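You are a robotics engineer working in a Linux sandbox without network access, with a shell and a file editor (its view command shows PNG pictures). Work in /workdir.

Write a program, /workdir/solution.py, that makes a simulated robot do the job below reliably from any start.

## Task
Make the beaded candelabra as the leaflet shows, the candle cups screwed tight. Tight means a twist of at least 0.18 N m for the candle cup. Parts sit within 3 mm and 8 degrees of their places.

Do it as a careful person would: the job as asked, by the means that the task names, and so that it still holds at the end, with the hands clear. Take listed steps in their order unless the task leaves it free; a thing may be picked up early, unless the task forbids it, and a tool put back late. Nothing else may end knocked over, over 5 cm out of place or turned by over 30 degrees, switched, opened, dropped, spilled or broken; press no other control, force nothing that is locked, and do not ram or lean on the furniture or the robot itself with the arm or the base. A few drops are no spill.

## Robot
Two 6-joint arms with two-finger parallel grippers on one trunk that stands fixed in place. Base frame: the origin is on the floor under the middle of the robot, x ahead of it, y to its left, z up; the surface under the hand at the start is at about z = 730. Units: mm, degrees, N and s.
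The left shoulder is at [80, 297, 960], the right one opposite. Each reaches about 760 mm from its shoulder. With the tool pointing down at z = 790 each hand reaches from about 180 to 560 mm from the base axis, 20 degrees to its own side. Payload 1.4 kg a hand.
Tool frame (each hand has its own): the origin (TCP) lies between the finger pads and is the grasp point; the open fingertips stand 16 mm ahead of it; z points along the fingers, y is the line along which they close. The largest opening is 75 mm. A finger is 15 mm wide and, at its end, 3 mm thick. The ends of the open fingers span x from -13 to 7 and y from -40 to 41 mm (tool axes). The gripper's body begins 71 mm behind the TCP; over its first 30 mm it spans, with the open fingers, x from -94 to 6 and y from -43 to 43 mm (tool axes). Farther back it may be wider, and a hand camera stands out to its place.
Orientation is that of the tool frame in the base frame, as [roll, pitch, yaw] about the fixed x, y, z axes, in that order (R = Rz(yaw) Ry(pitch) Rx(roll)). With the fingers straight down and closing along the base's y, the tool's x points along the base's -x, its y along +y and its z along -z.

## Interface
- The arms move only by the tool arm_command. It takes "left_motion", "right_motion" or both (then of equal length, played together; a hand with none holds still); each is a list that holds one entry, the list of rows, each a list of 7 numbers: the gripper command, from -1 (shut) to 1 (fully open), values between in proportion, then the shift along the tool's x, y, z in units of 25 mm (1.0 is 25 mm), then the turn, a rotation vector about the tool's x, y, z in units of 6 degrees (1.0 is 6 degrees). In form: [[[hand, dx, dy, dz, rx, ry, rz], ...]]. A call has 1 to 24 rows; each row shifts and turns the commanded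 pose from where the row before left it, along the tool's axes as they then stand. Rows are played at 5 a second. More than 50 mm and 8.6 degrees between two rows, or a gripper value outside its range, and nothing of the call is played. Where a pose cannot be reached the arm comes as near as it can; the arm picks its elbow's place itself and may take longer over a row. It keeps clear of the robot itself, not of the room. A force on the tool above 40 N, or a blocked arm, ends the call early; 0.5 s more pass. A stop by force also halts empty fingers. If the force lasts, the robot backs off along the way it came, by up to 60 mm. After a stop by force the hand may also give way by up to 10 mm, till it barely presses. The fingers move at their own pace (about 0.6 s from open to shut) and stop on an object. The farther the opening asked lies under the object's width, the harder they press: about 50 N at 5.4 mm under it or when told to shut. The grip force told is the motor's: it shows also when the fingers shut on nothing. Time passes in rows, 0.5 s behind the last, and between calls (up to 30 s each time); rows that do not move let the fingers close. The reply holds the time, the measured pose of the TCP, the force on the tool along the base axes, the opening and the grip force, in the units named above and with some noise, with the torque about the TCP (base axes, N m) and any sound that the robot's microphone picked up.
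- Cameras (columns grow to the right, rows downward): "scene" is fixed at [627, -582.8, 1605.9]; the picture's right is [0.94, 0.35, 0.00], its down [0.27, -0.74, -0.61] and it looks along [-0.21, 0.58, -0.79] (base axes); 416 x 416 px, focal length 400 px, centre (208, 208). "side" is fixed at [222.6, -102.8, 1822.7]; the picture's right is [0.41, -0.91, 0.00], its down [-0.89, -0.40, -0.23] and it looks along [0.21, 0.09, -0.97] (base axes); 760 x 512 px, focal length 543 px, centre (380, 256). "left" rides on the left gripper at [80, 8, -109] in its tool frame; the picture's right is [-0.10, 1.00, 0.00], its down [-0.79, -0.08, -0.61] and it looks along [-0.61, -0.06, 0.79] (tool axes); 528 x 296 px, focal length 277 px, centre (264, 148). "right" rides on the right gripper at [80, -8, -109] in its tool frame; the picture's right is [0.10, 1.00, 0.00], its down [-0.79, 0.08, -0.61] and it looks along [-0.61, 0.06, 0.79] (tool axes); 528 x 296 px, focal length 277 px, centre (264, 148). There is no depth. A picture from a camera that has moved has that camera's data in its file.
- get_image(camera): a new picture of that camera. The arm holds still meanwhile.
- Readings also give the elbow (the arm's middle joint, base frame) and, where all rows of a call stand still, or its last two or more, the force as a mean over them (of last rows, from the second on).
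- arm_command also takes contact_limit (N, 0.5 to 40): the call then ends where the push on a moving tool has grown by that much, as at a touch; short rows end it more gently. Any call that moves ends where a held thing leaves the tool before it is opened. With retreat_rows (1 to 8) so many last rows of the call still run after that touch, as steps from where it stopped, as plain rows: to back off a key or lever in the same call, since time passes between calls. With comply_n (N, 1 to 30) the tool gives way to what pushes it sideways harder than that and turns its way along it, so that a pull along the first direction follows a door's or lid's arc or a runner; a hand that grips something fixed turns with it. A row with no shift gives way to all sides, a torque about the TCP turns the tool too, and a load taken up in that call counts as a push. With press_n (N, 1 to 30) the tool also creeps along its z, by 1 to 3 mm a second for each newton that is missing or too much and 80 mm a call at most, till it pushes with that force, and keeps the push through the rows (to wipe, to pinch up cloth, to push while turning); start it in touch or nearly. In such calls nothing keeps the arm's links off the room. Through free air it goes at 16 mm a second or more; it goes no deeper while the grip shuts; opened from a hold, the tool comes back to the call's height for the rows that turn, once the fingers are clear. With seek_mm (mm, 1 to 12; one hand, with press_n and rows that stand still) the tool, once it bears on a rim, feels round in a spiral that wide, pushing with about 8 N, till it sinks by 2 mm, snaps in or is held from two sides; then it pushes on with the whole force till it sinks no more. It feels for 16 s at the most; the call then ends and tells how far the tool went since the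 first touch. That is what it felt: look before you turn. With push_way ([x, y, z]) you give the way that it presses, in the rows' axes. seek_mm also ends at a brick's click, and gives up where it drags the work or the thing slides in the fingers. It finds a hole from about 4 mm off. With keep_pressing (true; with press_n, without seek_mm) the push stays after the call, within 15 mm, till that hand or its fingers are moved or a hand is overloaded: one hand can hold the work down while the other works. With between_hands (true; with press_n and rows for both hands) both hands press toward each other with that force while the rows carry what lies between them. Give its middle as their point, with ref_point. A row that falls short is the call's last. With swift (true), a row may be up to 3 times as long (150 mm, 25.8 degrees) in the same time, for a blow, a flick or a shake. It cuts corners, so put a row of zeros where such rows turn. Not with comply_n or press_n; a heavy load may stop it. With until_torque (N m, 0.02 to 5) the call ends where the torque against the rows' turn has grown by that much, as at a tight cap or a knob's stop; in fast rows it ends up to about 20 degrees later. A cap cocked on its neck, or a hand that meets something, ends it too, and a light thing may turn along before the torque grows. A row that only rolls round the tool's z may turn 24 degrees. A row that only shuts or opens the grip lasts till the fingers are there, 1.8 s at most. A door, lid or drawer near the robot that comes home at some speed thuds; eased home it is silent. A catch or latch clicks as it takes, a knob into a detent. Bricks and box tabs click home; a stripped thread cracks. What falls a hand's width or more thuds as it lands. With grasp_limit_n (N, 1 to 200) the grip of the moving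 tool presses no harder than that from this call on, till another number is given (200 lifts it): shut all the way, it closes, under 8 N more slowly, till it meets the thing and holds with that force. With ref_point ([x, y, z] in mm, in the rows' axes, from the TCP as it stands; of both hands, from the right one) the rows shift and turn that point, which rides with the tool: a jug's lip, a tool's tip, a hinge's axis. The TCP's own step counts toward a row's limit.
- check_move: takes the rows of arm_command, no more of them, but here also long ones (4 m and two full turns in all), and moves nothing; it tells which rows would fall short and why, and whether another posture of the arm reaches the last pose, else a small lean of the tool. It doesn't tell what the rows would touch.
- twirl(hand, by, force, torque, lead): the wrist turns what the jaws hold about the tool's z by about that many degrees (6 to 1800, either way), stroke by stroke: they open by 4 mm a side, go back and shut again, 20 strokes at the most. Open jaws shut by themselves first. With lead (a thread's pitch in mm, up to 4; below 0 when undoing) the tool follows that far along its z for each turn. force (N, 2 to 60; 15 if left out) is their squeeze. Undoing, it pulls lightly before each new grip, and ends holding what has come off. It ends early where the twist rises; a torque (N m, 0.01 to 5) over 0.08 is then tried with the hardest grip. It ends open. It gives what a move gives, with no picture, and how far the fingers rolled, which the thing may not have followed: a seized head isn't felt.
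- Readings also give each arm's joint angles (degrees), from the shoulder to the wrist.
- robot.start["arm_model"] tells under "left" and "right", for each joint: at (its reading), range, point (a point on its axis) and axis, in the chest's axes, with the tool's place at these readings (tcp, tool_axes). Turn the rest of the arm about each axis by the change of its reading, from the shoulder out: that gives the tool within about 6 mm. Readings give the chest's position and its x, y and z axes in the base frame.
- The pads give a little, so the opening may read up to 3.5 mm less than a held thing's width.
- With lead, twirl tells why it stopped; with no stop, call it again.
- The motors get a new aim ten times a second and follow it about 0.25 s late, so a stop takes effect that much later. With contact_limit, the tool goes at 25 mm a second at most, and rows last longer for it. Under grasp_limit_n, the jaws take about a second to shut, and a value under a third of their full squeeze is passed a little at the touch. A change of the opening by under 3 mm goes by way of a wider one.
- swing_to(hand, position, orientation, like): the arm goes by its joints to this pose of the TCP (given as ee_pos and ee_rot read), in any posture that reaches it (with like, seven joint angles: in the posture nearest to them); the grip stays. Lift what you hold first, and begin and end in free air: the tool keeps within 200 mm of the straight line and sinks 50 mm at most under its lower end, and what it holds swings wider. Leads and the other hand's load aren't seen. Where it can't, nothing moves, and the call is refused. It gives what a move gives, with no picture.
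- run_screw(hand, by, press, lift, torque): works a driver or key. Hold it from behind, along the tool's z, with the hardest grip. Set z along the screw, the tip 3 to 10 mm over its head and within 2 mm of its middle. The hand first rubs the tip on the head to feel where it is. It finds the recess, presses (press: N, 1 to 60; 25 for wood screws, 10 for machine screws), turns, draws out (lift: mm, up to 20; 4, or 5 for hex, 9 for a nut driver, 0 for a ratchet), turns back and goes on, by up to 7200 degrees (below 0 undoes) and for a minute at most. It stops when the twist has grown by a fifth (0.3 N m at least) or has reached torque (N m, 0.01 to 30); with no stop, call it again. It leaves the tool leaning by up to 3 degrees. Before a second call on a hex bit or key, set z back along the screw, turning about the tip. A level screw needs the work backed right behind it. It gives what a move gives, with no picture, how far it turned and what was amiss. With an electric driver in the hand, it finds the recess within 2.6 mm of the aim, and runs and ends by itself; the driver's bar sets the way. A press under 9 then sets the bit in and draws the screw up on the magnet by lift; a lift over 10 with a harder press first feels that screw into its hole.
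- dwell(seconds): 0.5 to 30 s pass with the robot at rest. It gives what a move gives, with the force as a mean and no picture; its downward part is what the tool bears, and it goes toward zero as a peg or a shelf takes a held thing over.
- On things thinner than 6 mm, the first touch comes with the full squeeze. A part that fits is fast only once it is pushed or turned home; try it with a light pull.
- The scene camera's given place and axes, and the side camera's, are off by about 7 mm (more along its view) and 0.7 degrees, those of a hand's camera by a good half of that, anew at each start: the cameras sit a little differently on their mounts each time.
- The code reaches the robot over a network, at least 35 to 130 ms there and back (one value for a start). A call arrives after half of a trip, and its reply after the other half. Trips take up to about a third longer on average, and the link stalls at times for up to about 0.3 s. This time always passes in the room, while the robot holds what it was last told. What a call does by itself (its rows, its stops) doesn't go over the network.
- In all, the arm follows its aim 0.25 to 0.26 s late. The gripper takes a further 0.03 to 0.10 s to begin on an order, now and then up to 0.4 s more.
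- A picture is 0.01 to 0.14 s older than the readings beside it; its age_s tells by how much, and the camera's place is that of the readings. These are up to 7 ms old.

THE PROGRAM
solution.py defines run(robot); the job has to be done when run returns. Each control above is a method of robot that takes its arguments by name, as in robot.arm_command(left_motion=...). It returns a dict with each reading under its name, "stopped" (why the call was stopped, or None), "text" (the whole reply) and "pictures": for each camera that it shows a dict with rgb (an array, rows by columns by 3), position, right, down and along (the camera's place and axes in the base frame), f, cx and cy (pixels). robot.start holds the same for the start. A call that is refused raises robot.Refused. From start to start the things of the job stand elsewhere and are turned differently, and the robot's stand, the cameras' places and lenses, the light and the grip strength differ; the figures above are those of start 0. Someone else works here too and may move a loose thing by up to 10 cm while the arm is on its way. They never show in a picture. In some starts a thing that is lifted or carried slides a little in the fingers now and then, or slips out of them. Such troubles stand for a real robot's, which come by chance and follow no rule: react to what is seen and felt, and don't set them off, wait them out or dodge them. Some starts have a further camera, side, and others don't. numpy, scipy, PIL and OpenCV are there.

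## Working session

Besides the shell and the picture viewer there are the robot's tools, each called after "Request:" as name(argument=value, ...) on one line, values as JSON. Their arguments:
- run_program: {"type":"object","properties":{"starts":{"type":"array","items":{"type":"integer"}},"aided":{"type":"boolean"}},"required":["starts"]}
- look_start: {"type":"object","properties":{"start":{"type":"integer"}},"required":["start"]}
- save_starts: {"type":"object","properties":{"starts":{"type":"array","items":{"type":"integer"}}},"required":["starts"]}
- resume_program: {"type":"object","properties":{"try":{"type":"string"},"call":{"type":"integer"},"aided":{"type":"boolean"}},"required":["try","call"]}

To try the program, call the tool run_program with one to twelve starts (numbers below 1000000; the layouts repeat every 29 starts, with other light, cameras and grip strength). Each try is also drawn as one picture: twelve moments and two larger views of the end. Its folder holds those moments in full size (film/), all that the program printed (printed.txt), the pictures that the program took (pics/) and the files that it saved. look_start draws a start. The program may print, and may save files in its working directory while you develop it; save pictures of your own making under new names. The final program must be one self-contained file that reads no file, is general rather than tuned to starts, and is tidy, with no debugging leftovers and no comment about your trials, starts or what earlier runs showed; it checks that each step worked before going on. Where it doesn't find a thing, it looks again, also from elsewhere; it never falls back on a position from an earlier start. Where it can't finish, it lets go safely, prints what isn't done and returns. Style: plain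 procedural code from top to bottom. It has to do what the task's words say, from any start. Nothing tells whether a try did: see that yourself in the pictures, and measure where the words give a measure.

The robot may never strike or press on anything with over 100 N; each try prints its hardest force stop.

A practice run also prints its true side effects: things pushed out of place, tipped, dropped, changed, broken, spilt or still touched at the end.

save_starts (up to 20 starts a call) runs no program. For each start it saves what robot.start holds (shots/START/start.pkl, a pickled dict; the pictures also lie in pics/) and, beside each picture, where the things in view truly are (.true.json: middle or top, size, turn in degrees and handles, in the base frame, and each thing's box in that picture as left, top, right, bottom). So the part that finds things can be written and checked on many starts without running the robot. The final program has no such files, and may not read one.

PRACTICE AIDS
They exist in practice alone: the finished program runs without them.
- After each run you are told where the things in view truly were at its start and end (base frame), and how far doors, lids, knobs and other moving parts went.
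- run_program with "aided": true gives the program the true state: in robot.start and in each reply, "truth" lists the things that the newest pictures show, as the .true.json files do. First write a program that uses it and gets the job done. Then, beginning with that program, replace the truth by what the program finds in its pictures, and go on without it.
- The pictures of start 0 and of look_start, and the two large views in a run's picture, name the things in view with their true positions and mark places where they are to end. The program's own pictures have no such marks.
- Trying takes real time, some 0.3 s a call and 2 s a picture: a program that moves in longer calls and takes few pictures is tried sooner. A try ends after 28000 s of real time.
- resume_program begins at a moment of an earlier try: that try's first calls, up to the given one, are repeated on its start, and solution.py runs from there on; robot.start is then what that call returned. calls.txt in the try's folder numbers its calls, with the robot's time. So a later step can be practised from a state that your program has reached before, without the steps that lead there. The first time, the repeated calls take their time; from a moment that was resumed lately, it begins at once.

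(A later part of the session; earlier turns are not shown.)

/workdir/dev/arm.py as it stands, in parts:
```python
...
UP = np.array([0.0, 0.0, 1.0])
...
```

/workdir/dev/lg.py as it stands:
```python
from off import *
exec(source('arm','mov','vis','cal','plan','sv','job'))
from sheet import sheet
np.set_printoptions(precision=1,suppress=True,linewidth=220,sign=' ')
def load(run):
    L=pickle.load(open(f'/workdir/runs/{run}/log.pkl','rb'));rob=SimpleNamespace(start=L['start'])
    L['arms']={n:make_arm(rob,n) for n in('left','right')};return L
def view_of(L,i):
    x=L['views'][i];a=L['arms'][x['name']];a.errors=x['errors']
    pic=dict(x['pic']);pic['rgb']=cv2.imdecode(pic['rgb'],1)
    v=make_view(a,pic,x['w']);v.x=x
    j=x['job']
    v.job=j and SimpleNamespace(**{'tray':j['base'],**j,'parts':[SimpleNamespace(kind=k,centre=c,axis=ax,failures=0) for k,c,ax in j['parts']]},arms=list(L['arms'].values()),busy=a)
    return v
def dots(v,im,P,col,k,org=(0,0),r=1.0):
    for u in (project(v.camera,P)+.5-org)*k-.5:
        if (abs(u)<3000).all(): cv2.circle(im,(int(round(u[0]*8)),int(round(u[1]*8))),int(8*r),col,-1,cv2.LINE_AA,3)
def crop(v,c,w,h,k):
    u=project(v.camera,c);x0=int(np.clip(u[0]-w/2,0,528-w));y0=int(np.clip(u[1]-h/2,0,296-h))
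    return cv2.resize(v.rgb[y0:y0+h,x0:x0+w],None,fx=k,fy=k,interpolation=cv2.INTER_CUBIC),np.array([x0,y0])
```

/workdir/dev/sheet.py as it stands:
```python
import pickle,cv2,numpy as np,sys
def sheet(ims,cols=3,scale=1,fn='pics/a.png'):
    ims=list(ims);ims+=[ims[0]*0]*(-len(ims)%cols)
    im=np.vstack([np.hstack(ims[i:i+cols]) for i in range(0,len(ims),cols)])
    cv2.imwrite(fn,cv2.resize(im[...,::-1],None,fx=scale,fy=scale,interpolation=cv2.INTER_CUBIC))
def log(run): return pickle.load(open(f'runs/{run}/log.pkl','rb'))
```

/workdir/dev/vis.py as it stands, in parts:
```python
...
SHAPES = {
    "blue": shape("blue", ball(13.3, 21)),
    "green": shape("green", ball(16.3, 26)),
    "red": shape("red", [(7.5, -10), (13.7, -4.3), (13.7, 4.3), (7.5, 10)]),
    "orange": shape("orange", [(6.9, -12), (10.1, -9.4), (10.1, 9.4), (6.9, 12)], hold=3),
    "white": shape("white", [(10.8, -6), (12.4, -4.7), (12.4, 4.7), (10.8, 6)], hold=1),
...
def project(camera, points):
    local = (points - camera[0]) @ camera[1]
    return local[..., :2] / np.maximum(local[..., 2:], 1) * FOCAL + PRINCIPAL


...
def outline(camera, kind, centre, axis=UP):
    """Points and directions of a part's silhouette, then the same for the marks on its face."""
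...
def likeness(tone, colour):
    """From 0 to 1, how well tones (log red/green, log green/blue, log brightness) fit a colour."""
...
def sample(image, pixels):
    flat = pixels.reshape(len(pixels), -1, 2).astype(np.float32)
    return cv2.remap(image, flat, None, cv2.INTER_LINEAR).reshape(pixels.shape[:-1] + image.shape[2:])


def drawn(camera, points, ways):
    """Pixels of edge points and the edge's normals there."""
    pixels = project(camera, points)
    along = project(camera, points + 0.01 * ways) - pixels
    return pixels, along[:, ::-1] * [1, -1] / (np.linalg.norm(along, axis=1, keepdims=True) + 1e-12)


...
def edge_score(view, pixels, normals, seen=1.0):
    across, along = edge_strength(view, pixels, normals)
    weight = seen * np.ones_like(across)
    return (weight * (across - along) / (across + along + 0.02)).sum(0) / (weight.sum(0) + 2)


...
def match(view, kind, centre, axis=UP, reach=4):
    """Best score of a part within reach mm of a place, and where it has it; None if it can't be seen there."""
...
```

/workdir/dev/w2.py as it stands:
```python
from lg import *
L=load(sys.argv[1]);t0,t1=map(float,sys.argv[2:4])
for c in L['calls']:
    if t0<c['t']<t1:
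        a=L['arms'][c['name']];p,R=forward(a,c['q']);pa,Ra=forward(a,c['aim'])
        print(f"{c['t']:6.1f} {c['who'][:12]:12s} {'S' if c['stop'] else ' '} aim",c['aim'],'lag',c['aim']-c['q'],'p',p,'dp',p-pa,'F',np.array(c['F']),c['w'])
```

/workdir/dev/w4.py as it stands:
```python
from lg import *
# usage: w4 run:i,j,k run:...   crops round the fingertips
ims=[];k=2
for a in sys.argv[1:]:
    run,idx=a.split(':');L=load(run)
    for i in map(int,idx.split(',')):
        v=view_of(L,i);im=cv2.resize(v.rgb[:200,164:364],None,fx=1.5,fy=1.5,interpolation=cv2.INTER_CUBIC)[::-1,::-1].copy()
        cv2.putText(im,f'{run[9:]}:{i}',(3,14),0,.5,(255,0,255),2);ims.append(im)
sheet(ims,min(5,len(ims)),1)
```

```bash
cd /workdir; cut -c1-210 runs/012_start0/out.txt | sed -n '1,4p;36,100p'
```

```text
  55.8 #56 calibrated True (array([ 531. ,   44.2,    0.1]), array([ 171., -171.,  246.]), {}, [('white', 0.94), ('white', 0.88), ('white', 0.78)])
  55.8 #56    [ 0.3  0.8  0.5  0.9 -1.7  1.8 -0.2 -0.7  0.4  0.4 -0.9  0.   0.   0.1  0.1 -0.3  0.1  0.4  0.3  0.3  0.5  1.7  1.7 -0.2 -0.3 -0.5]
  55.8 #56    [-0.7  0.2 -0.2 -4.1  1.9  4.3  0.2  0.7 -0.8 -0.2 -0.5  0.   0.1  0.1 -0.  -0.6  0.1  0.6  0.2  0.4 -1.2  0.8  0.9 -0.1 -0.4 -0.2]
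  55.8 #56 PLAN 0 () None
 163.6 #132 == FIT white 1 True cpu 12
 163.6 #132 PLAN white (-1,) left [321.1 -53.2 736.1] h-54 t32 lift 0 cost -0.0 onto -35
 167.4 #135  look v38 1.04 moved [-0.2  0.1 -0.8] axis [ 0.  0.  1.] err [-0.1 -0.2 -0.7] tilt 0
 172.8 #139  take [ 2.9 -0.  12.6] w 23.9
 175.9 #142  held v39 1.07 [  1.7   0.1  12.2] lean [-0.3  0.5] err [-1.1 -3.  -2.3] tilt 1
 175.9 #142  rod 0.53 [-3.  -1.8 -0.1] hl [-1.4 -3.2 -0.1]
 182.0 #146  FEEL white True [  0.5   0.1 -10.1] F [-1.5, 1.6, -0.1]
 186.5 #150  seen v40 0.54 0.9 err [ 1.1 -0.8 -1. ] tilt 0
 186.5 #150 == FIT white -1 True cpu 13
 186.5 #150 PLAN white (0,) right [ 589.1 -224.   744.9] h44 t38 lift 0 cost 2.6 onto 36
 194.6 #154  look v41 None
 200.3 #160 SEARCHED [ 589.1 -224.   744.9] {} [('white', array([ 587.5, -224.5,  744.9]), array([ 0.,  0.,  1.]), 0.7)]
 200.3 #160  take None
 200.3 #160 PLAN white (0,) right [ 587.5 -224.5  744.9] h58 t38 lift 0 cost 2.2 onto 36
 203.3 #162  look v45 None
 208.9 #168 SEARCHED [ 587.5 -224.5  744.9] {} [('white', array([ 583. ,   65.7,  766.4]), array([ 0.3, -0. ,  0.9]), 0.74)]
 208.9 #168  take None
 208.9 #168 PLAN white (0,) None
 208.9 #168 PLAN white () left [ 583.    65.7  766.4] h-48 t32 lift 2 cost 5.4 onto None
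 216.7 #172  look v49 None
 223.9 #179 SEARCHED [ 583.    65.7  766.4] {} [('white', array([ 590.1, -223.6,  744.9]), array([ 0.,  0.,  1.]), 0.76)]
 223.9 #179  take None
 223.9 #179 PLAN white (0,) right [ 590.1 -223.6  744.9] h44 t38 lift 0 cost 2.5 onto 36
 230.7 #182  look v53 None
 236.5 #188 SEARCHED [ 590.1 -223.6  744.9] {} [('white', array([ 583.7,   63.8,  766.4]), array([ 0.3, -0. ,  0.9]), 0.79)]
 236.5 #188  take None
 236.5 #188 PLAN white (0,) None
 236.5 #188 PLAN white () left [ 583.7   63.8  766.4] h-48 t32 lift 2 cost 5.4 onto None
 243.3 #191  look v57 None
 250.3 #198 SEARCHED [ 583.7   63.8  766.4] {} [('white', array([ 589.9, -224. ,  744.9]), array([ 0.,  0.,  1.]), 0.75)]
 250.3 #198  take None
 250.3 #198 PLAN white (0,) right [ 589.9 -224.   744.9] h44 t38 lift 0 cost 2.6 onto 36
 257.3 #201  look v61 None
 263.1 #207 SEARCHED [ 589.9 -224.   744.9] {} [('white', array([ 588.7, -223.7,  745. ]), array([ 0.,  0.,  1.]), 0.68)]
 263.1 #207  take None
 263.1 #207 PLAN white (0,) right [ 588.7 -223.7  745. ] h44 t38 lift 0 cost 2.0 onto 36
 265.9 #209  look v65 None
 271.6 #215 SEARCHED [ 588.7 -223.7  745. ] {} [('white', array([ 588.6, -223.7,  745.1]), array([ 0.,  0.,  1.]), 0.69)]
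 271.6 #215  take None
 271.6 #215 PLAN white (0,) right [ 588.6 -223.7  745.1] h44 t38 lift 0 cost 2.0 onto 36
 274.8 #217  look v69 None
 280.5 #223 SEARCHED [ 588.6 -223.7  745.1] {} [('white', array([ 585.3,   66.4,  766.4]), array([ 0.3, -0. ,  0.9]), 0.68)]
 280.5 #223  take None
 280.5 #223 PLAN white (0,) None
 280.5 #223 PLAN white () left [ 585.3   66.4  766.4] h-42 t32 lift 0 cost 4.7 onto None
 287.3 #226  look v73 None
 294.4 #233 SEARCHED [ 585.3   66.4  766.4] {} [('white', array([ 589.6, -224.7,  744.8]), array([ 0.,  0.,  1.]), 0.76)]
 294.4 #233  take None
 294.4 #233 PLAN white (0,) right [ 589.6 -224.7  744.8] h58 t38 lift 0 cost 2.8 onto 36
 301.3 #236  look v77 None
 307.0 #242 SEARCHED [ 589.6 -224.7  744.8] {} [('white', array([ 587.8, -224.7,  745. ]), array([ 0.,  0.,  1.]), 0.68)]
 307.0 #242  take None
 307.0 #242 PLAN white (0,) right [ 587.8 -224.7  745. ] h58 t38 lift 0 cost 2.3 onto 36
 309.7 #244  look v81 None
 315.4 #250 SEARCHED [ 587.8 -224.7  745. ] {} [('white', array([ 588.5, -223.5,  745.1]), array([ 0.,  0.,  1.]), 0.7)]
 315.4 #250  take None
 315.4 #250 PLAN white (0,) right [ 588.5 -223.5  745.1] h44 t38 lift 0 cost 1.9 onto 36
 318.1 #252  look v85 None
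 323.8 #258 SEARCHED [ 588.5 -223.5  745.1] {} [('white', array([ 587.7, -225.1,  744.9]), array([ 0.,  0.,  1.]), 0.69)]
 323.8 #258  take None
 323.8 #258 PLAN white (0,) right [ 587.7 -225.1  744.9] h58 t38 lift 0 cost 2.3 onto 36
 326.5 #260  look v89 None
 332.3 #266 SEARCHED [ 587.7 -225.1  744.9] {} [('white', array([ 588.4, -224.1,  745.1]), array([ 0.,  0.,  1.]), 0.7)]
 332.3 #266  take None
 332.3 #266 PLAN white (0,) right [ 588.4 -224.1  745.1] h44 t38 lift 0 cost 2.1 onto 36
```

```bash
cd /workdir; for s in 5 17; do echo == $s; grep -n "PLAN cup (1" runs/012_start$s/out.txt | head -1;  awk '/PLAN cup \(1/{f=1} f' runs/012_start$s/out.txt | sed -e 's/stopped in row//; s/the commanded pose is now.* p \[/p [/' | cut -c1-165 | awk '/stroke/{n++; if(n>2 && n<10) next} !/stroke/{n=0} {print}'; done
```

```text
== 5
154: 516.0 #397 PLAN cup (1,) left [ 561.4  287.   747.7] h-1 t32 lift 0 cost -1.9 onto -31
 516.0 #397 PLAN cup (1,) left [ 561.4  287.   747.7] h-1 t32 lift 0 cost -1.9 onto -31
 522.0 #400  look v82 1.02 moved [ 0.1 -0.9 -0.6] axis [ 0.  0.  1.] 
 527.6 #404  take [  6.    0.   12.2] w 26.5
 532.1 #408  held v83 0.89 [ 4.9 -0.2 12.3] lean [ 1.9 -0.8] 
 532.1 #408  rod 0.55 [-1.4 -1.5  0.2] hl [-0.4 -2.   0.2]
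 538.6 #412   stop feel_for_tip<thread  3 (left hand): the force on the tool changed by as much as was asked; the comman p [ 527.7   22.6  855.3] F [-2.5, 1.7, 0.6] 
 538.6 #412  FEEL cup True [-0.3  0.1 -7.5] F [-2.5, 1.7, 0.6]
 540.8 #413  stroke t32 to -94 at -94 [-0.8 -0.5  2.8] F [0.6, 0.3, 4.5] M [0.08, 0.37, 0.02] 26.5
 552.8 #420  stroke t32 to -95 at -95 [-0.3 -0.6  0.2] F [5.6, -2.0, 2.1] M [0.12, 0.37, -0.05] 26.0
 634.9 #452  stroke t32 to -95 at -94 [-0.6  0.2  0.2] F [0.1, 1.1, 1.8] M [-0.05, 0.31, 0.0] 25.8
 648.5 #457  stroke t32 to -95 at -94 [-0.5 -0.7 -0.3] F [-4.2, 1.6, 0.0] M [0.01, 0.23, 0.03] 26.5
 664.5 #462  stroke t32 to -95 at -93 [-0.1  0.2  0.4] F [2.6, -1.6, 4.2] M [0.22, 0.37, 0.04] 26.0
 672.2 #466   stop turn_cup<screw  3 (left hand): the torque grew by the amount asked; p [ 528.    20.8  850.1] F [-0.3, -0.3, -0.4] w 26.7
 672.2 #466  stroke t32 to -95 at 24 [ 0.8  1.3  1.5] F [-0.3, -0.3, -0.4] M [0.02, -0.08, -0.04] 26.7
 676.8 #470   stop turn_cup<screw  3 (left hand): the torque grew by the amount asked; p [ 527.4   19.8  851.9] F [-2.2, 3.2, -1.3] w 26.0
 676.8 #470  stroke t32 to -95 at 32 [ 0.1  0.6  3.3] F [-2.2, 3.2, -1.3] M [0.03, -0.08, -0.08] 26.0
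 681.3 #473 SCREWED True
 681.3 #474  base v85 0.50 [530.5 -55.2  -0. ] [ 0.  0.  0.]
 681.3 #474  seen v85 0.74 -0.7 
 681.3 #474 == FIT cup 1 True cpu 29
 681.3 #474 PLAN cup (-1,) right [ 395.3 -414.2  748. ] h-19 t32 lift 0 cost -3.1 onto 20
 686.9 #477  look v86 1.03 moved [ 1.2  0.6 -0. ] axis [ 0.  0.  1.] err [-0.5  0.4 -0.1] tilt 0
 692.2 #481  take [ 5.3 -0.  11.8] w 26.5
 695.8 #484  held v87 0.83 [ 4.  -0.1 13.2] lean [ 1.6  1.4] err [-0.4  0.7 -0.2] tilt 1
 695.8 #484  rod 0.53 [-0.7  0.9 -0. ] hl [-0.4  1.1 -0. ]
 702.3 #488   stop feel_for_tip<thread  3 (right hand): the force on the tool changed by as much as was asked; the comma p [ 526.  -133.2  855.5] F [-4.5, -0.5, 0.0]
 702.3 #488  FEEL cup True [-1.   0.2 -7.3] F [-4.5, -0.5, 0.0]
 704.5 #489  stroke t32 to -45 at -45 [ 0.6  1.   2.1] F [-4.7, -1.6, 3.6] M [0.08, -0.09, 0.07] 26.5
 716.1 #496  stroke t32 to -44 at -44 [ 0.8  0.5  0.1] F [-4.9, -3.3, -0.1] M [0.15, -0.25, 0.05] 26.2
 794.5 #528  stroke t32 to -44 at -44 [ 1.6  0.3  1.5] F [-3.6, -3.5, 1.6] M [0.1, 0.15, 0.07] 26.2
 807.9 #533  stroke t32 to -44 at -45 [ 0.9  0.9  1.4] F [-2.3, -3.9, 0.0] M [0.21, 0.04, 0.0] 26.5
 822.5 #538   stop turn_cup<screw  5 (right hand): the torque grew by the amount asked; p [ 530.4 -130.5  850. ] F [-0.7, 0.3, 1.7] w 25.8
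 822.5 #538  stroke t32 to -44 at -30 [ 1.6  0.9  1.6] F [-0.7, 0.3, 1.7] M [0.2, -0.3, -0.01] 25.8
 829.8 #542   stop turn_cup<screw  2 (right hand): the torque grew by the amount asked; p [ 530.2 -134.   849.9] F [-4.1, -1.2, -0.6] w 26.0
 829.8 #542  stroke t32 to -44 at 83 [-0.4  1.   1.7] F [-4.1, -1.2, -0.6] M [0.24, -0.15, -0.1] 26.0
 834.3 #545 SCREWED True
 834.3 #546  base v89 0.49 [530.  -51.7   0.5] [-0.5  3.5  0.5]
 834.3 #546  seen v89 0.70 -0.6 err [ 0.7  3.3  0. ] tilt 0
 834.3 #546 == FIT cup -1 True cpu 32
 834.3 #546 PLAN cup (0,) right [ 360.1 -153.1  747.9] h26 t32 lift 0 cost 0.5 onto 28
 836.5 #548  look v90 0.99 moved [-0.6  1.7 -0.7] axis [ 0.  0.  1.] 
 841.8 #552  take [  5.4   0.   11.9] w 26.5
 846.0 #556  held v91 1.00 [  3.8   0.1  13.3] lean [ 1.8  0.7] 
 846.0 #556  rod 0.60 [ 0.4 -0.1 -1.1] hl [ 0.3 -0.3 -1.1]
 852.2 #560   stop feel_for_tip<thread  3 (right hand): the force on the tool changed by as much as was asked; the comma p [526.4 -53.5 923. ] F [-3.4, -1.8, -2.0] w
 852.2 #560  FEEL cup True [-1.2  0.5 -4.7] F [-3.4, -1.8, -2.0]
 854.3 #561  stroke t32 to -28 at -27 [-10.7  -4.3 -13.8] F [7.9, 4.0, -11.4] M [-0.36, -0.07, 0.02] 26.5
 865.4 #569 SCREWED False
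 865.4 #570  base v93 0.45 [514.5 -60.2  -4.5] [-16.   -5.   -4.5]
 865.4 #570  seen v93 0.65 2.8 
 865.4 #570 == FIT cup 0 False cpu 33
== 17
163: 498.5 #381 PLAN cup (1,) left [370.2  -0.5 748. ] h-44 t32 lift 0 cost 0.5 onto -24
 498.5 #381 PLAN cup (1,) left [370.2  -0.5 748. ] h-44 t32 lift 0 cost 0.5 onto -24
 500.8 #383  look v81 1.00 moved [-1.4 -0.8 -1.2] axis [ 0.  0.  1.] err [ 0.8  0.7 -1.2] tilt 0
 506.3 #387  take [ 6.1 -0.  12. ] w 26.5
 510.4 #391  held v82 0.95 [ 6.6 -0.3 11.5] lean [ 2.7 -0.2] err [ 0.5 -1.6 -3.8] tilt 1
 510.4 #391  rod 0.53 [ 0.7 -2.5 -1.8] hl [ 1.6 -2.  -1.8]
 516.5 #395  FEEL cup True [-0.3 -0.  -8.3] F [1.1, -0.5, 6.2]
 518.5 #396  stroke t32 to -71 at -70 [-0.5 -0.1  3. ] F [-6.0, 1.1, 2.0] M [0.01, 0.28, 0.0] 26.5
 529.5 #403  stroke t47 to -88 at -86 [-3.7  2.4 -1.6] F [-0.7, 0.2, 0.0] M [-0.07, 0.32, 0.04] 26.4
 578.2 #424   stop open_jaws<screw out of reach p [ 574.9   74.2  845.3] F [-1.5, 0.3, 0.4] w 37.6
 586.4 #427  stroke t47 to -88 at -88 [ -5.9   2.9 -13.2] F [-1.2, -3.1, -9.7] M [-0.19, 0.06, -0.02] 26.4
 595.4 #431  stroke t47 to -88 at -87 [ -4.9  11.5 -12.6] F [-3.6, 2.0, -6.4] M [0.04, 0.24, 0.0] 25.5
 649.4 #454 SCREWED False
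 649.4 #455  base v84 0.49 [584.4   0.5  -2.6] [ 3.5  5.  -2.5]
 649.4 #455  seen v84 0.58 -0.1 err [-2.   1.4 -1. ] tilt 0
 649.4 #455 == FIT cup 1 False cpu 31
```

```bash
cd /workdir; python3 dev/w2.py 012_start5 843 870 | cut -c1-230; python3 dev/w2.py 012_start17 560 600 | cut -c1-230; grep -n "TEXT" runs/012*/out.txt | cut -c1-300 | head; python3 dev/w4.py 012_start0:41,45,49,53,57
```

```text
 844.8 travel<threa   aim [ 26.7  36.4  65.9  49.3   0.    2.2] lag [ 0.   0.1 -0.1 -0.2 -0.2  0.2] p [508.8 -71.6 946.3] dp [-1.2 -0.2 -0.2] F [-4.8 -1.8 -1.5] 26.5
 846.0 thread<fit_p   aim [ 26.8  43.6  56.6  51.3   0.    2.2] lag [-0.  -0.1  0.3 -0.3 -0.1  0.2] p [531.6 -59.4 934.9] dp [-0.4  0.3  0.1] F [-6.7 -3.2 -1.9] 26.5
 847.1 steer<feel_f   aim [ 26.7  43.2  58.6  49.8   0.1   2.2] lag [-0.  -0.2  0.3 -0.5 -0.   0.1] p [530.6 -61.1 928.6] dp [-1.  -0.2 -0.4] F [ 4.6  3.3  0.5] 26.5
 847.9 steer<feel_f   aim [ 26.7  43.4  59.   49.1   0.1   2.2] lag [-0.   0.   0.1 -0.4 -0.   0.1] p [530.8 -60.8 925.5] dp [-1.4 -0.4 -0.1] F [ 1.6  0.  -0.4] 26.5
 851.1 feel_for_tip   aim [26.9 43.1 61.5 46.9 -0.   2.3] lag [-0.   0.1  0.5 -0.7 -0.   0.5] p [530.2 -60.  919.8] dp [-0.6 -0.4  3. ] F [-3.  -2.6  1.2] 26.5
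 852.2 feel_for_tip S aim [ 26.8  42.8  62.   46.8   0.    2.3] lag [-0.  -0.2  0.4 -0.4  0.   0.4] p [529.9 -60.6 917.4] dp [ 0. -0.  0.] F [-3.4 -1.8 -2. ] 26.5
 854.3 turn_cup<scr   aim [ 31.9  60.   29.2  77.  -28.   58.7] lag [-0.1 -2.3  2.1 -3.9 -0.5  0.1] p [520.7 -64.1 904.9] dp [-11.   -4.4 -12.9] F [  7.9   4.  -11.4] 26.5
 855.4 open_jaws<sc   aim [ 31.9  60.   29.2  77.  -28.   58.7] lag [-0.2 -1.8  3.3 -2.  -0.1  0.4] p [530.7 -57.9 916. ] dp [-1.   1.8 -1.8] F [ 3.8  3.2 -0.8] 38.4
 857.5 turn_cup<scr   aim [ 26.8  42.8  61.9  46.8   0.2   1.9] lag [-0.1 -0.6  0.6 -0.4  0.3 -0.2] p [529.9 -60.1 914.8] dp [-0.   0.4 -2.6] F [-2.4 -0.6 -2.1] 38.4
 858.9 screw<fit_pa   aim [ 26.8  33.1  83.1  24.2   0.1   2.4] lag [-0.  -0.3  0.6 -0.2 -0.1  0.2] p [532.9 -58.6 913.8] dp [ 1.1  0.9  0.3] F [ 4.3  2.8 -0.7] 38.4
 861.1 turn_cup<scr   aim [ 18.7  57.3  37.2  74.   40.7 -64.7] lag [-0.2 -1.5  2.6 -2.5  0.2 -0. ] p [522.  -59.6 916.2] dp [-3.4  0.5 -2. ] F [-0.4 -0.1  0.2] 38.4
 862.1 shut_jaws<sc   aim [ 18.7  57.3  37.2  74.   40.7 -64.7] lag [-0.2  0.1  1.6  1.1 -3.2 -0.3] p [529.7 -48.1 932.2] dp [  4.3  12.   14. ] F [ 2.4  1.1  9.5] 0.0
 864.3 turn_cup<scr   aim [27.2 32.4 84.8 23.3 -0.1  2.7] lag [-0.2 -0.   0.4  4.5 -1.2  0.2] p [540.8 -45.4 923.5] dp [ 13.7  12.9  12.5] F [-0.2  0.5 -2. ] 0.0
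 865.4 withdraw<scr   aim [27.1 24.4 94.7 21.5 -0.1  2.6] lag [-0.2 -0.3  0.8  1.2 -0.7 -0.5] p [501.7 -67.3 926. ] dp [ 5.5  7.3  5.5] F [ 2.   1.5  0.6] 0.0
 868.8 travel<engag   aim [-22.    9.   98.8  67.3  -0.   -0. ] lag [-0.1 -0.4  0.9 -0.7  0.9 -0.3] p [ 329.1 -410.6  962.1] dp [ 0.2 -2.   2.1] F [ 2.5 -1.7  0.8] 0.0
 562.2 turn_cup<scr   aim [-30.8  53.3  63.3  34.   35.9 -44.7] lag [-0.2  0.8 -2.   3.5 -0.1 -1.4] p [ 584.1   74.8  850.3] dp [ 4.7  0.1  2. ] F [-1.9  1.4  0.6] 37.6
 563.2 shut_jaws<sc   aim [-30.8  53.3  63.3  34.   35.9 -44.7] lag [-0.1  0.9 -2.   3.  -0.6 -1.6] p [ 582.8   76.1  850.7] dp [ 3.4  1.4  2.4] F [-1.3  1.4  0.4] 26.5
 566.9 turn_cup<scr   aim [-13.7  68.6  32.9  63.1 -46.3  66.6] lag [ 0.2 -0.   0.6 -0.8 -0.2  0.1] p [ 579.8   77.4  853.2] dp [-1.5 -0.8  1.8] F [ 6.2  0.3  1.2] 26.5
 568.9 open_jaws<sc   aim [-13.7  68.6  32.9  63.1 -46.3  66.6] lag [ 0.1 -0.9  2.3 -1.1  0.8  0.2] p [ 582.6   75.   855.7] dp [ 1.3 -3.2  4.3] F [ 0.5  0.5  0.1] 37.6
 572.5 turn_cup<scr   aim [-30.8  53.3  63.4  33.9  35.9 -44.7] lag [-0.3  1.1 -2.8  3.9 -0.1 -1.3] p [ 582.7   76.7  847.7] dp [ 3.3  2.  -0.3] F [-4.2  3.5  0.1] 37.6
 573.4 shut_jaws<sc   aim [-30.8  53.3  63.4  33.9  35.9 -44.7] lag [-0.3  1.1 -2.9  4.1 -0.  -1.4] p [ 583.    76.7  848. ] dp [ 3.6  2.   0. ] F [ 0.   0.2  0.8] 26.5
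 576.8 turn_cup<scr   aim [-13.7  68.6  33.   63.  -46.3  66.6] lag [ 0.1 -0.5 -0.4 -1.   0.1  0.1] p [ 574.8   79.   843.6] dp [-6.5  0.9 -7.5] F [ 0.1 -1.6 -2.6] 26.5
 578.2 open_jaws<sc S aim [-13.8  68.7  33.5  63.1 -46.5  66.1] lag [ 0.  0.  0.  0.  0.  0.] p [ 577.9   77.1  847.9] dp [ 0.  0.  0.] F [-1.5  0.3  0.4] 37.6
 581.6 turn_cup<scr   aim [-30.8  53.4  63.4  33.9  35.9 -44.7] lag [-0.5 -1.4  3.4 -1.9  0.3 -1. ] p [ 586.1   76.5  851. ] dp [ 6.7  1.8  3.3] F [-3.8  3.8  0.2] 37.6
 582.9 shut_jaws<sc   aim [-30.8  53.4  63.4  33.9  35.9 -44.7] lag [-0.6 -1.4  3.4 -2.1  0.1 -1.2] p [ 585.8   77.9  851.1] dp [ 6.4  3.2  3.4] F [ 0.6  0.6  0.1] 26.4
 586.4 turn_cup<scr   aim [-13.7  68.6  33.1  62.9 -46.3  66.6] lag [ -0.   -8.4  14.6 -10.5  -0.4  -0.6] p [ 575.2   81.   838. ] dp [ -6.1   2.9 -12.8] F [-1.2 -3.1 -9.7] 26.4
 587.6 open_jaws<sc   aim [-13.7  68.6  33.1  62.9 -46.3  66.6] lag [ -0.3  -9.2  19.3 -11.   -0.3  -0.7] p [ 586.8   80.9  853.6] dp [ 5.5  2.8  2.8] F [-1.4  0.1  0.7] 38.4
 591.0 turn_cup<scr   aim [-30.8  53.4  63.4  33.8  35.9 -44.7] lag [-0.2 -1.   2.2 -1.6  0.1 -0.5] p [ 582.    74.9  848.7] dp [ 2.6  0.2  1.4] F [-3.5  3.8 -0.1] 38.4
 591.9 shut_jaws<sc   aim [-30.8  53.4  63.4  33.8  35.9 -44.7] lag [-0.2 -0.9  2.1 -1.8 -0.3 -0.7] p [ 581.6   76.9  848.7] dp [ 2.2  2.2  1.4] F [-1.6  0.5  1.5] 25.7
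 595.4 turn_cup<scr   aim [-13.7  68.6  33.2  62.8 -46.3  66.6] lag [-0.2 -6.1 10.8 -9.2 -3.  -0.2] p [ 575.9   89.5  838. ] dp [ -5.4  11.4 -12.4] F [-3.6  2.  -6.4] 25.5
 596.6 open_jaws<sc   aim [-13.7  68.6  33.2  62.8 -46.3  66.6] lag [-0.1 -6.6 13.5 -8.2 -0.3 -0.2] p [ 583.6   79.2  850.3] dp [ 2.3  1.1 -0.1] F [ 4.  -0.4 -2.2] 37.6
```

View /workdir/pics/a.png

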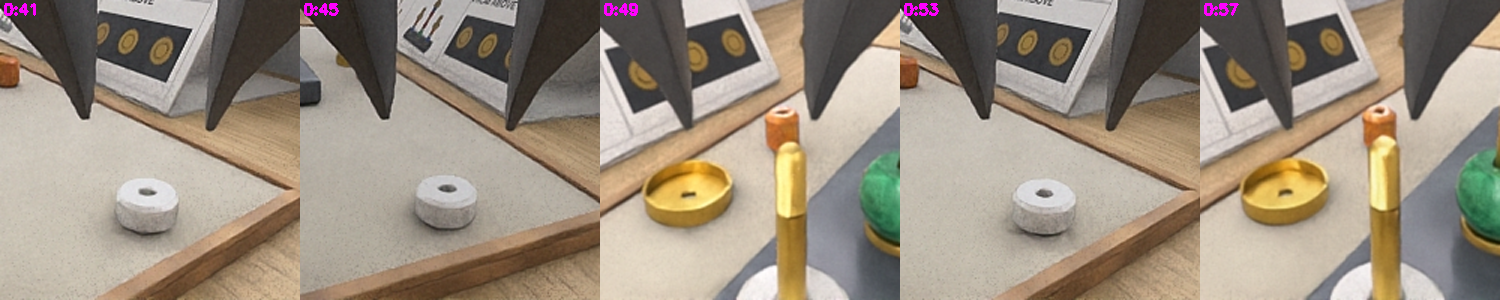

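```bash
cd /workdir; cat > dev/w12.py <<'EOF'
from lg import *
np.set_printoptions(precision=2)
def parts(v,kind,c):
    s,c=match(v,kind,c,UP,8);edge,marks=outline(v.camera,kind,c);px,n=drawn(v.camera,*edge);mid=project(v.camera,c);size=np.linalg.norm(px-mid,axis=1).mean()
    e=edge_score(v,px[:,None],n,sample(v.free,px[:,None]))[0];sp,ac=drawn(v.camera,*marks);m=edge_score(v,sp[:,None],ac)[0]
    B=[px-.2*size*n,(px+mid)/2,px+(2+.1*size)*n]
    print(f'{s:.2f} edge {e:.2f} mark {m:.2f} like',np.array([likeness(sample(v.tone,b[:,None]),SHAPES[kind].colour).mean() for b in B]),*[np.median(sample(v.tone,b[:,None])[:,0],0) for b in B])
    return c
L=load('012_start0')
for i in(41,45,53): parts(view_of(L,i),'white',np.array([588,-223,745.]))
for i in(38,): parts(view_of(L,i),'white',np.array([321,-53,736.]))
ims=[]
for i in(46,47,48):
    v=view_of(L,i);c=np.array([583,65.7,766.4]);im,o=crop(v,c,120,100,3);dots(v,im,outline(v.camera,'white',c,np.array([.34,0,.94]))[0][0],(255,0,255),3,o);ims.append(im)
sheet(ims,3,1)
EOF
python3 dev/w12.py; grep -E "look|held|FEEL|seen|PUT|PLAN orange|stop" runs/012_start5/out.txt | sed -n 1,75p | cut -c1-150
```

```text
0.37 edge 0.47 mark 0.42 like [ 0.8   0.84  1.  ] [-0.09 -0.09  1.35] [-0.08 -0.08  1.16] [-0.06 -0.03  1.21]
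0.34 edge 0.42 mark 0.55 like [ 0.75  0.76  1.  ] [-0.09 -0.1   1.32] [-0.09 -0.09  1.08] [-0.07 -0.05  1.21]
0.36 edge 0.41 mark 0.56 like [ 0.82  0.82  1.  ] [-0.08 -0.08  1.31] [-0.07 -0.08  1.12] [-0.06 -0.03  1.21]
1.04 edge 0.59 mark 0.48 like [ 0.99  1.    0.  ] [-0.07 -0.05  1.24] [-0.07 -0.05  1.17] [ 0.05  0.17  1.02]
  66.4 #58  look v26 1.02 moved [-0.4 -0.5 -0. ] axis [ 0.  0.  1.] err [-0.9 -0.4  0.2] tilt 0
  75.7 #66  held v27 1.01 [ 1.1 -0.2  7.9] lean [-0.6  0. ] err [-0.7 -1.2  0.2] tilt 1
  81.9 #70  FEEL blue True [ -0.9  -1.  -12.7] F [0.2, -0.4, 0.8]
  87.0 #74  seen v28 0.83 0.6 err [ 0.6 -1.2 -0.5] tilt 0
  93.4 #77  look v29 1.06 moved [ 0.4  1.1  0.4] axis [ 0.  0.  1.] err [-0.4  0.2  0.8] tilt 0
 102.6 #85  held v30 1.03 [ 2.6 -0.  10. ] lean [ 0.4  0. ] err [-1.  -0.6 -0.2] tilt 1
 108.7 #89  FEEL blue True [ -1.2   0.2 -12.6] F [1.2, 0.3, 1.4]
 114.2 #93  seen v31 0.83 -0.1 err [ 0.5 -0.2 -0.5] tilt 0
 118.5 #96  look v32 1.09 moved [ 0.6  2.1  0.5] axis [ 0.  0.  1.] err [-0.8  0.9  0.4] tilt 0
 128.1 #104  held v33 0.99 [ 2.  -0.   6.9] lean [-0.4 -0.6] err [-0.5 -0.5  0.9] tilt 0
 134.2 #108  FEEL green True [ -1.4   0.2 -12.6] F [0.6, 0.0, 1.0]
 140.4 #112  seen v34 0.81 0.6 err [ 0.5 -0.2 -1. ] tilt 0
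 144.3 #115  look v35 0.43 moved [-1.   1.4  0. ] axis [ 0.  0.  1.] err [-1.3  1.5  0.1] tilt 0
 153.4 #123  held v36 1.00 [  3.    0.2  12.1] lean [-1.3 -0. ] err [-1.9  2.8 -0.1] tilt 0
 159.5 #127  FEEL white True [  0.4  -0.6 -13. ] F [2.0, 1.4, 1.1]
 164.0 #131  seen v37 0.69 1.0 err [ 0.6 -0.2 -1. ] tilt 0
 169.2 #135  look v38 0.59 moved [-0.4  3.2  1.8] axis [ 0.  0.  1.] err [-2.6  0.7  0.1] tilt 0
 178.6 #143  held v39 0.82 [ 0.8 -0.1 13.4] lean [ 0.4  0.5] err [-2.  -1.   1.2] tilt 0
 184.8 #147   stop feel_for_tip<thread stopped in row 3 (right hand): the force on the tool changed by as much as was asked; the comma p [ 523.3 -132.
 184.8 #147  FEEL white False [-1.1  1.9 -1. ] F [-1.5, -0.9, 0.1]
 186.8 #150  held v40 0.87 [ 0.4 -0.1 14. ] lean [ 0.1  0.4] err [-1.  -1.   1.4] tilt 0
 192.9 #154  FEEL white True [ -2.5   0.4 -14.1] F [-0.1, 0.1, 0.6]
 197.5 #158  seen v41 0.62 0.6 err [ 0.5 -0.2 -1. ] tilt 0
 203.8 #161  look v42 0.92 moved [-0.4 -1.  -1.3] axis [ 0.  0.  1.] err [-1.   1.1 -1.3] tilt 0
 214.0 #169  held v43 0.33 [  2.4   0.7  13.5] lean [ 2.9 -2.1] err [-0.8  1.1 -1.3] tilt 1
 220.1 #173  FEEL white False [ 7.4  3.1 -0.2] F [-3.8, 3.8, 7.9]
 222.4 #176  held v44 0.39 [ 2.1 -0.2 13.3] lean [ 4.1 -1.2] err [-2.2  0.4  0.4] tilt 1
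 228.5 #180  FEEL white False [ 6.1  3.  -1.1] F [-2.1, 2.2, 7.0]
 230.9 #183  held v45 0.40 [ 2.1 -0.6 13.3] lean [ 4.1 -0.2] err [-2.6 -1.2  0.8] tilt 1
 237.0 #187  FEEL white True [ -1.7   0.1 -10.6] F [-0.8, 0.4, 0.6]
 243.9 #191  seen v46 0.80 1.1 err [ 0.5 -0.2 -1. ] tilt 0
 243.9 #191 PLAN orange (1,) left [ 372.8  190.1  736.7] h-7 t38 lift 0 cost -0.9 onto -31
 248.1 #194  look v47 0.76 moved [ 0.8 -0.4  4.1] axis [ 1.   0.3  0. ] err [ 0.6 -1.3  0.8] tilt 90
 248.1 #194 PLAN orange (1,) left [ 459.5 -159.5  750.9] h-49 t38 lift 0 cost 2.1 onto -31
 251.4 #196  look v48 0.99 moved [-0.5  0.1 -0.1] axis [ 0.  0.  1.] err [-1.1 -0.4 -0.2] tilt 0
 262.2 #205  held v49 0.97 [ 4.3  0.   7.6] lean [ 0.  -0.3] err [-1.3  0.6 -0.4] tilt 0
 268.5 #209  FEEL orange True [ -0.5  -0.2 -11.9] F [0.4, -0.2, 0.8]
 273.5 #213  seen v50 0.76 -0.1 err [-0.4 -0.2 -1. ] tilt 0
 273.5 #213 PLAN orange (-1,) right [ 513.1 -209.4  750.7] h11 t32 lift 0 cost -1.1 onto 20
 279.2 #216  look v51 1.08 moved [ 0.3  0.7  0.4] axis [ 0.  0.  1.] err [-0.6  0.3  0.1] tilt 0
 288.2 #224  held v52 0.90 [ 3.6 -0.   9.5] lean [-0.3 -0.5] err [-0.4  0.5 -0.2] tilt 0
 294.4 #228  FEEL orange True [ -1.2   0.4 -13.5] F [-4.3, -0.7, 0.5]
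 298.3 #232  seen v53 0.87 -0.1 err [ 0.5 -0.2 -1. ] tilt 0
 299.7 #234  look v54 0.92 moved [ 0.1  0.8  0.7] axis [ 0.  0.  1.] err [-0.5  0.5  0.5] tilt 0
 308.5 #242  held v55 0.96 [ 2.5  0.1  8. ] lean [ 0.3  0. ] err [-2.7  0.5  0.6] tilt 0
 314.6 #246  FEEL red True [ -1.2  -0.5 -13.6] F [0.8, 0.6, 0.6]
 320.5 #250  seen v56 0.69 1.2 err [ 0.5 -0.2 -1. ] tilt 0
 320.5 #250 PLAN orange (0,) None
 320.5 #250 PLAN orange () left [ 373.6  189.7  740.8] h15 t56 lift 0 cost 2.8 onto None
 327.8 #254  look v57 0.83 moved [-1.  -0.  -0.8] axis [ 1.   0.3  0. ] err [-0.4 -1.4  0.1] tilt 90
 333.1 #259  held v58 1.11 [  5.5   0.7  10.2] lean [ 55.4  14.6] err [-2.  -2.8  0.9] tilt 90
 333.1 #259 PUT (array([ 313.1,   90.3,  747.6]), -69, array([ 0., -0., -1.]))
 338.6 #262  held v59 1.10 [ 6.3  0.7  9.1] lean [ 0.8 -0.4] err [-0.1 -0.1  6.9] tilt 3
 342.4 #264   stop sink<put_down stopped in row 7 (left hand): the force on the tool changed by as much as was asked; the comman p [ 312.9   93.   752
 344.8 #266 PLAN orange (0,) left [ 309.9  102.9  742. ] h-38 t38 lift 0 cost 0.5 onto -37
 348.9 #269  look v60 0.90 moved [ 0.1 -0.2  0.5] axis [ 0.  0.  1.] err [-0.  -1.3  0.5] tilt 0
 359.0 #277  held v61 0.80 [ 2.7 -0.1  8.6] lean [ 1.2  0.3] err [ 0.9 -0.1 -0.2] tilt 0
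 365.2 #281  FEEL orange True [  0.4  -0.7 -12.5] F [2.3, -2.3, -0.6]
 371.5 #285  seen v62 0.74 1.6 err [-0.5 -0.2 -1. ] tilt 0
 378.9 #289  look v63 0.94 moved [ 1.5  1.  -2.3] axis [ 0.  0.  1.] err [ 0.4  0.3 -1.7] tilt 2
 389.0 #297  held v64 0.88 [-3.   0.2  7.2] lean [-12.4   2.3] err [ 2.   1.6 -1.4] tilt 9
 389.0 #298  held v65 0.94 [-3.2  0.2  7.4] lean [-12.2   2. ] err [ 2.4  1.8 -1.3] tilt 9
 389.0 #298 PUT (array([445.3,  -3.9, 755.2]), 38, array([-0.1,  0.1,  1. ]))
 392.3 #301  held v66 1.01 [-3.1  0.4  7.4] lean [-2.8  7. ] err [ 0.4  2.8 -1. ] tilt 14
 396.0 #303   stop sink<put_down stopped in row 6 (right hand): the force on the tool changed by as much as was asked; the comma p [445.3  -4.1 755.4]
 399.5 #307  look v67 1.00 moved [-1.  -1.1 -1.2] axis [ 0.  0.  1.] err [ 0.8  4.7 -1.2] tilt 0
 408.8 #315  held v68 0.92 [ 2.8 -0.   7.4] lean [-0.4 -0. ] err [ 0.6  2.7 -0.5] tilt 0
 415.0 #319  FEEL red True [  1.3  -0.6 -11.8] F [0.1, 0.0, 1.1]
 419.7 #323  seen v69 0.59 1.0 err [ 0.5 -0.2 -1. ] tilt 0
 423.1 #326  look v70 1.02 moved [-0.8  0.9 -0.3] axis [ 0.  0.  1.] err [-1.4  0.4  0. ] tilt 0
 433.3 #334  held v71 1.00 [ 1.7  0.   7.5] lean [-0.5 -0.8] err [-0.7  1.3  0.9] tilt 0
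 439.5 #338  FEEL blue True [-1.   0.1 -9.9] F [4.3, 1.1, 0.8]
 443.4 #342  seen v72 0.84 1.4 err [ 0.5 -0.2 -0.5] tilt 0
 450.0 #345  look v73 1.07 moved [-0.6 -0.1  2.5] axis [ 0.  0.  1.] err [-0.4  0.6 -0.3] tilt 0
 459.5 #353  held v74 1.15 [ 5.1 -0.  14.1] lean [-0.7 -0.3] err [-0.3 -1.  -1.3] tilt 1
```

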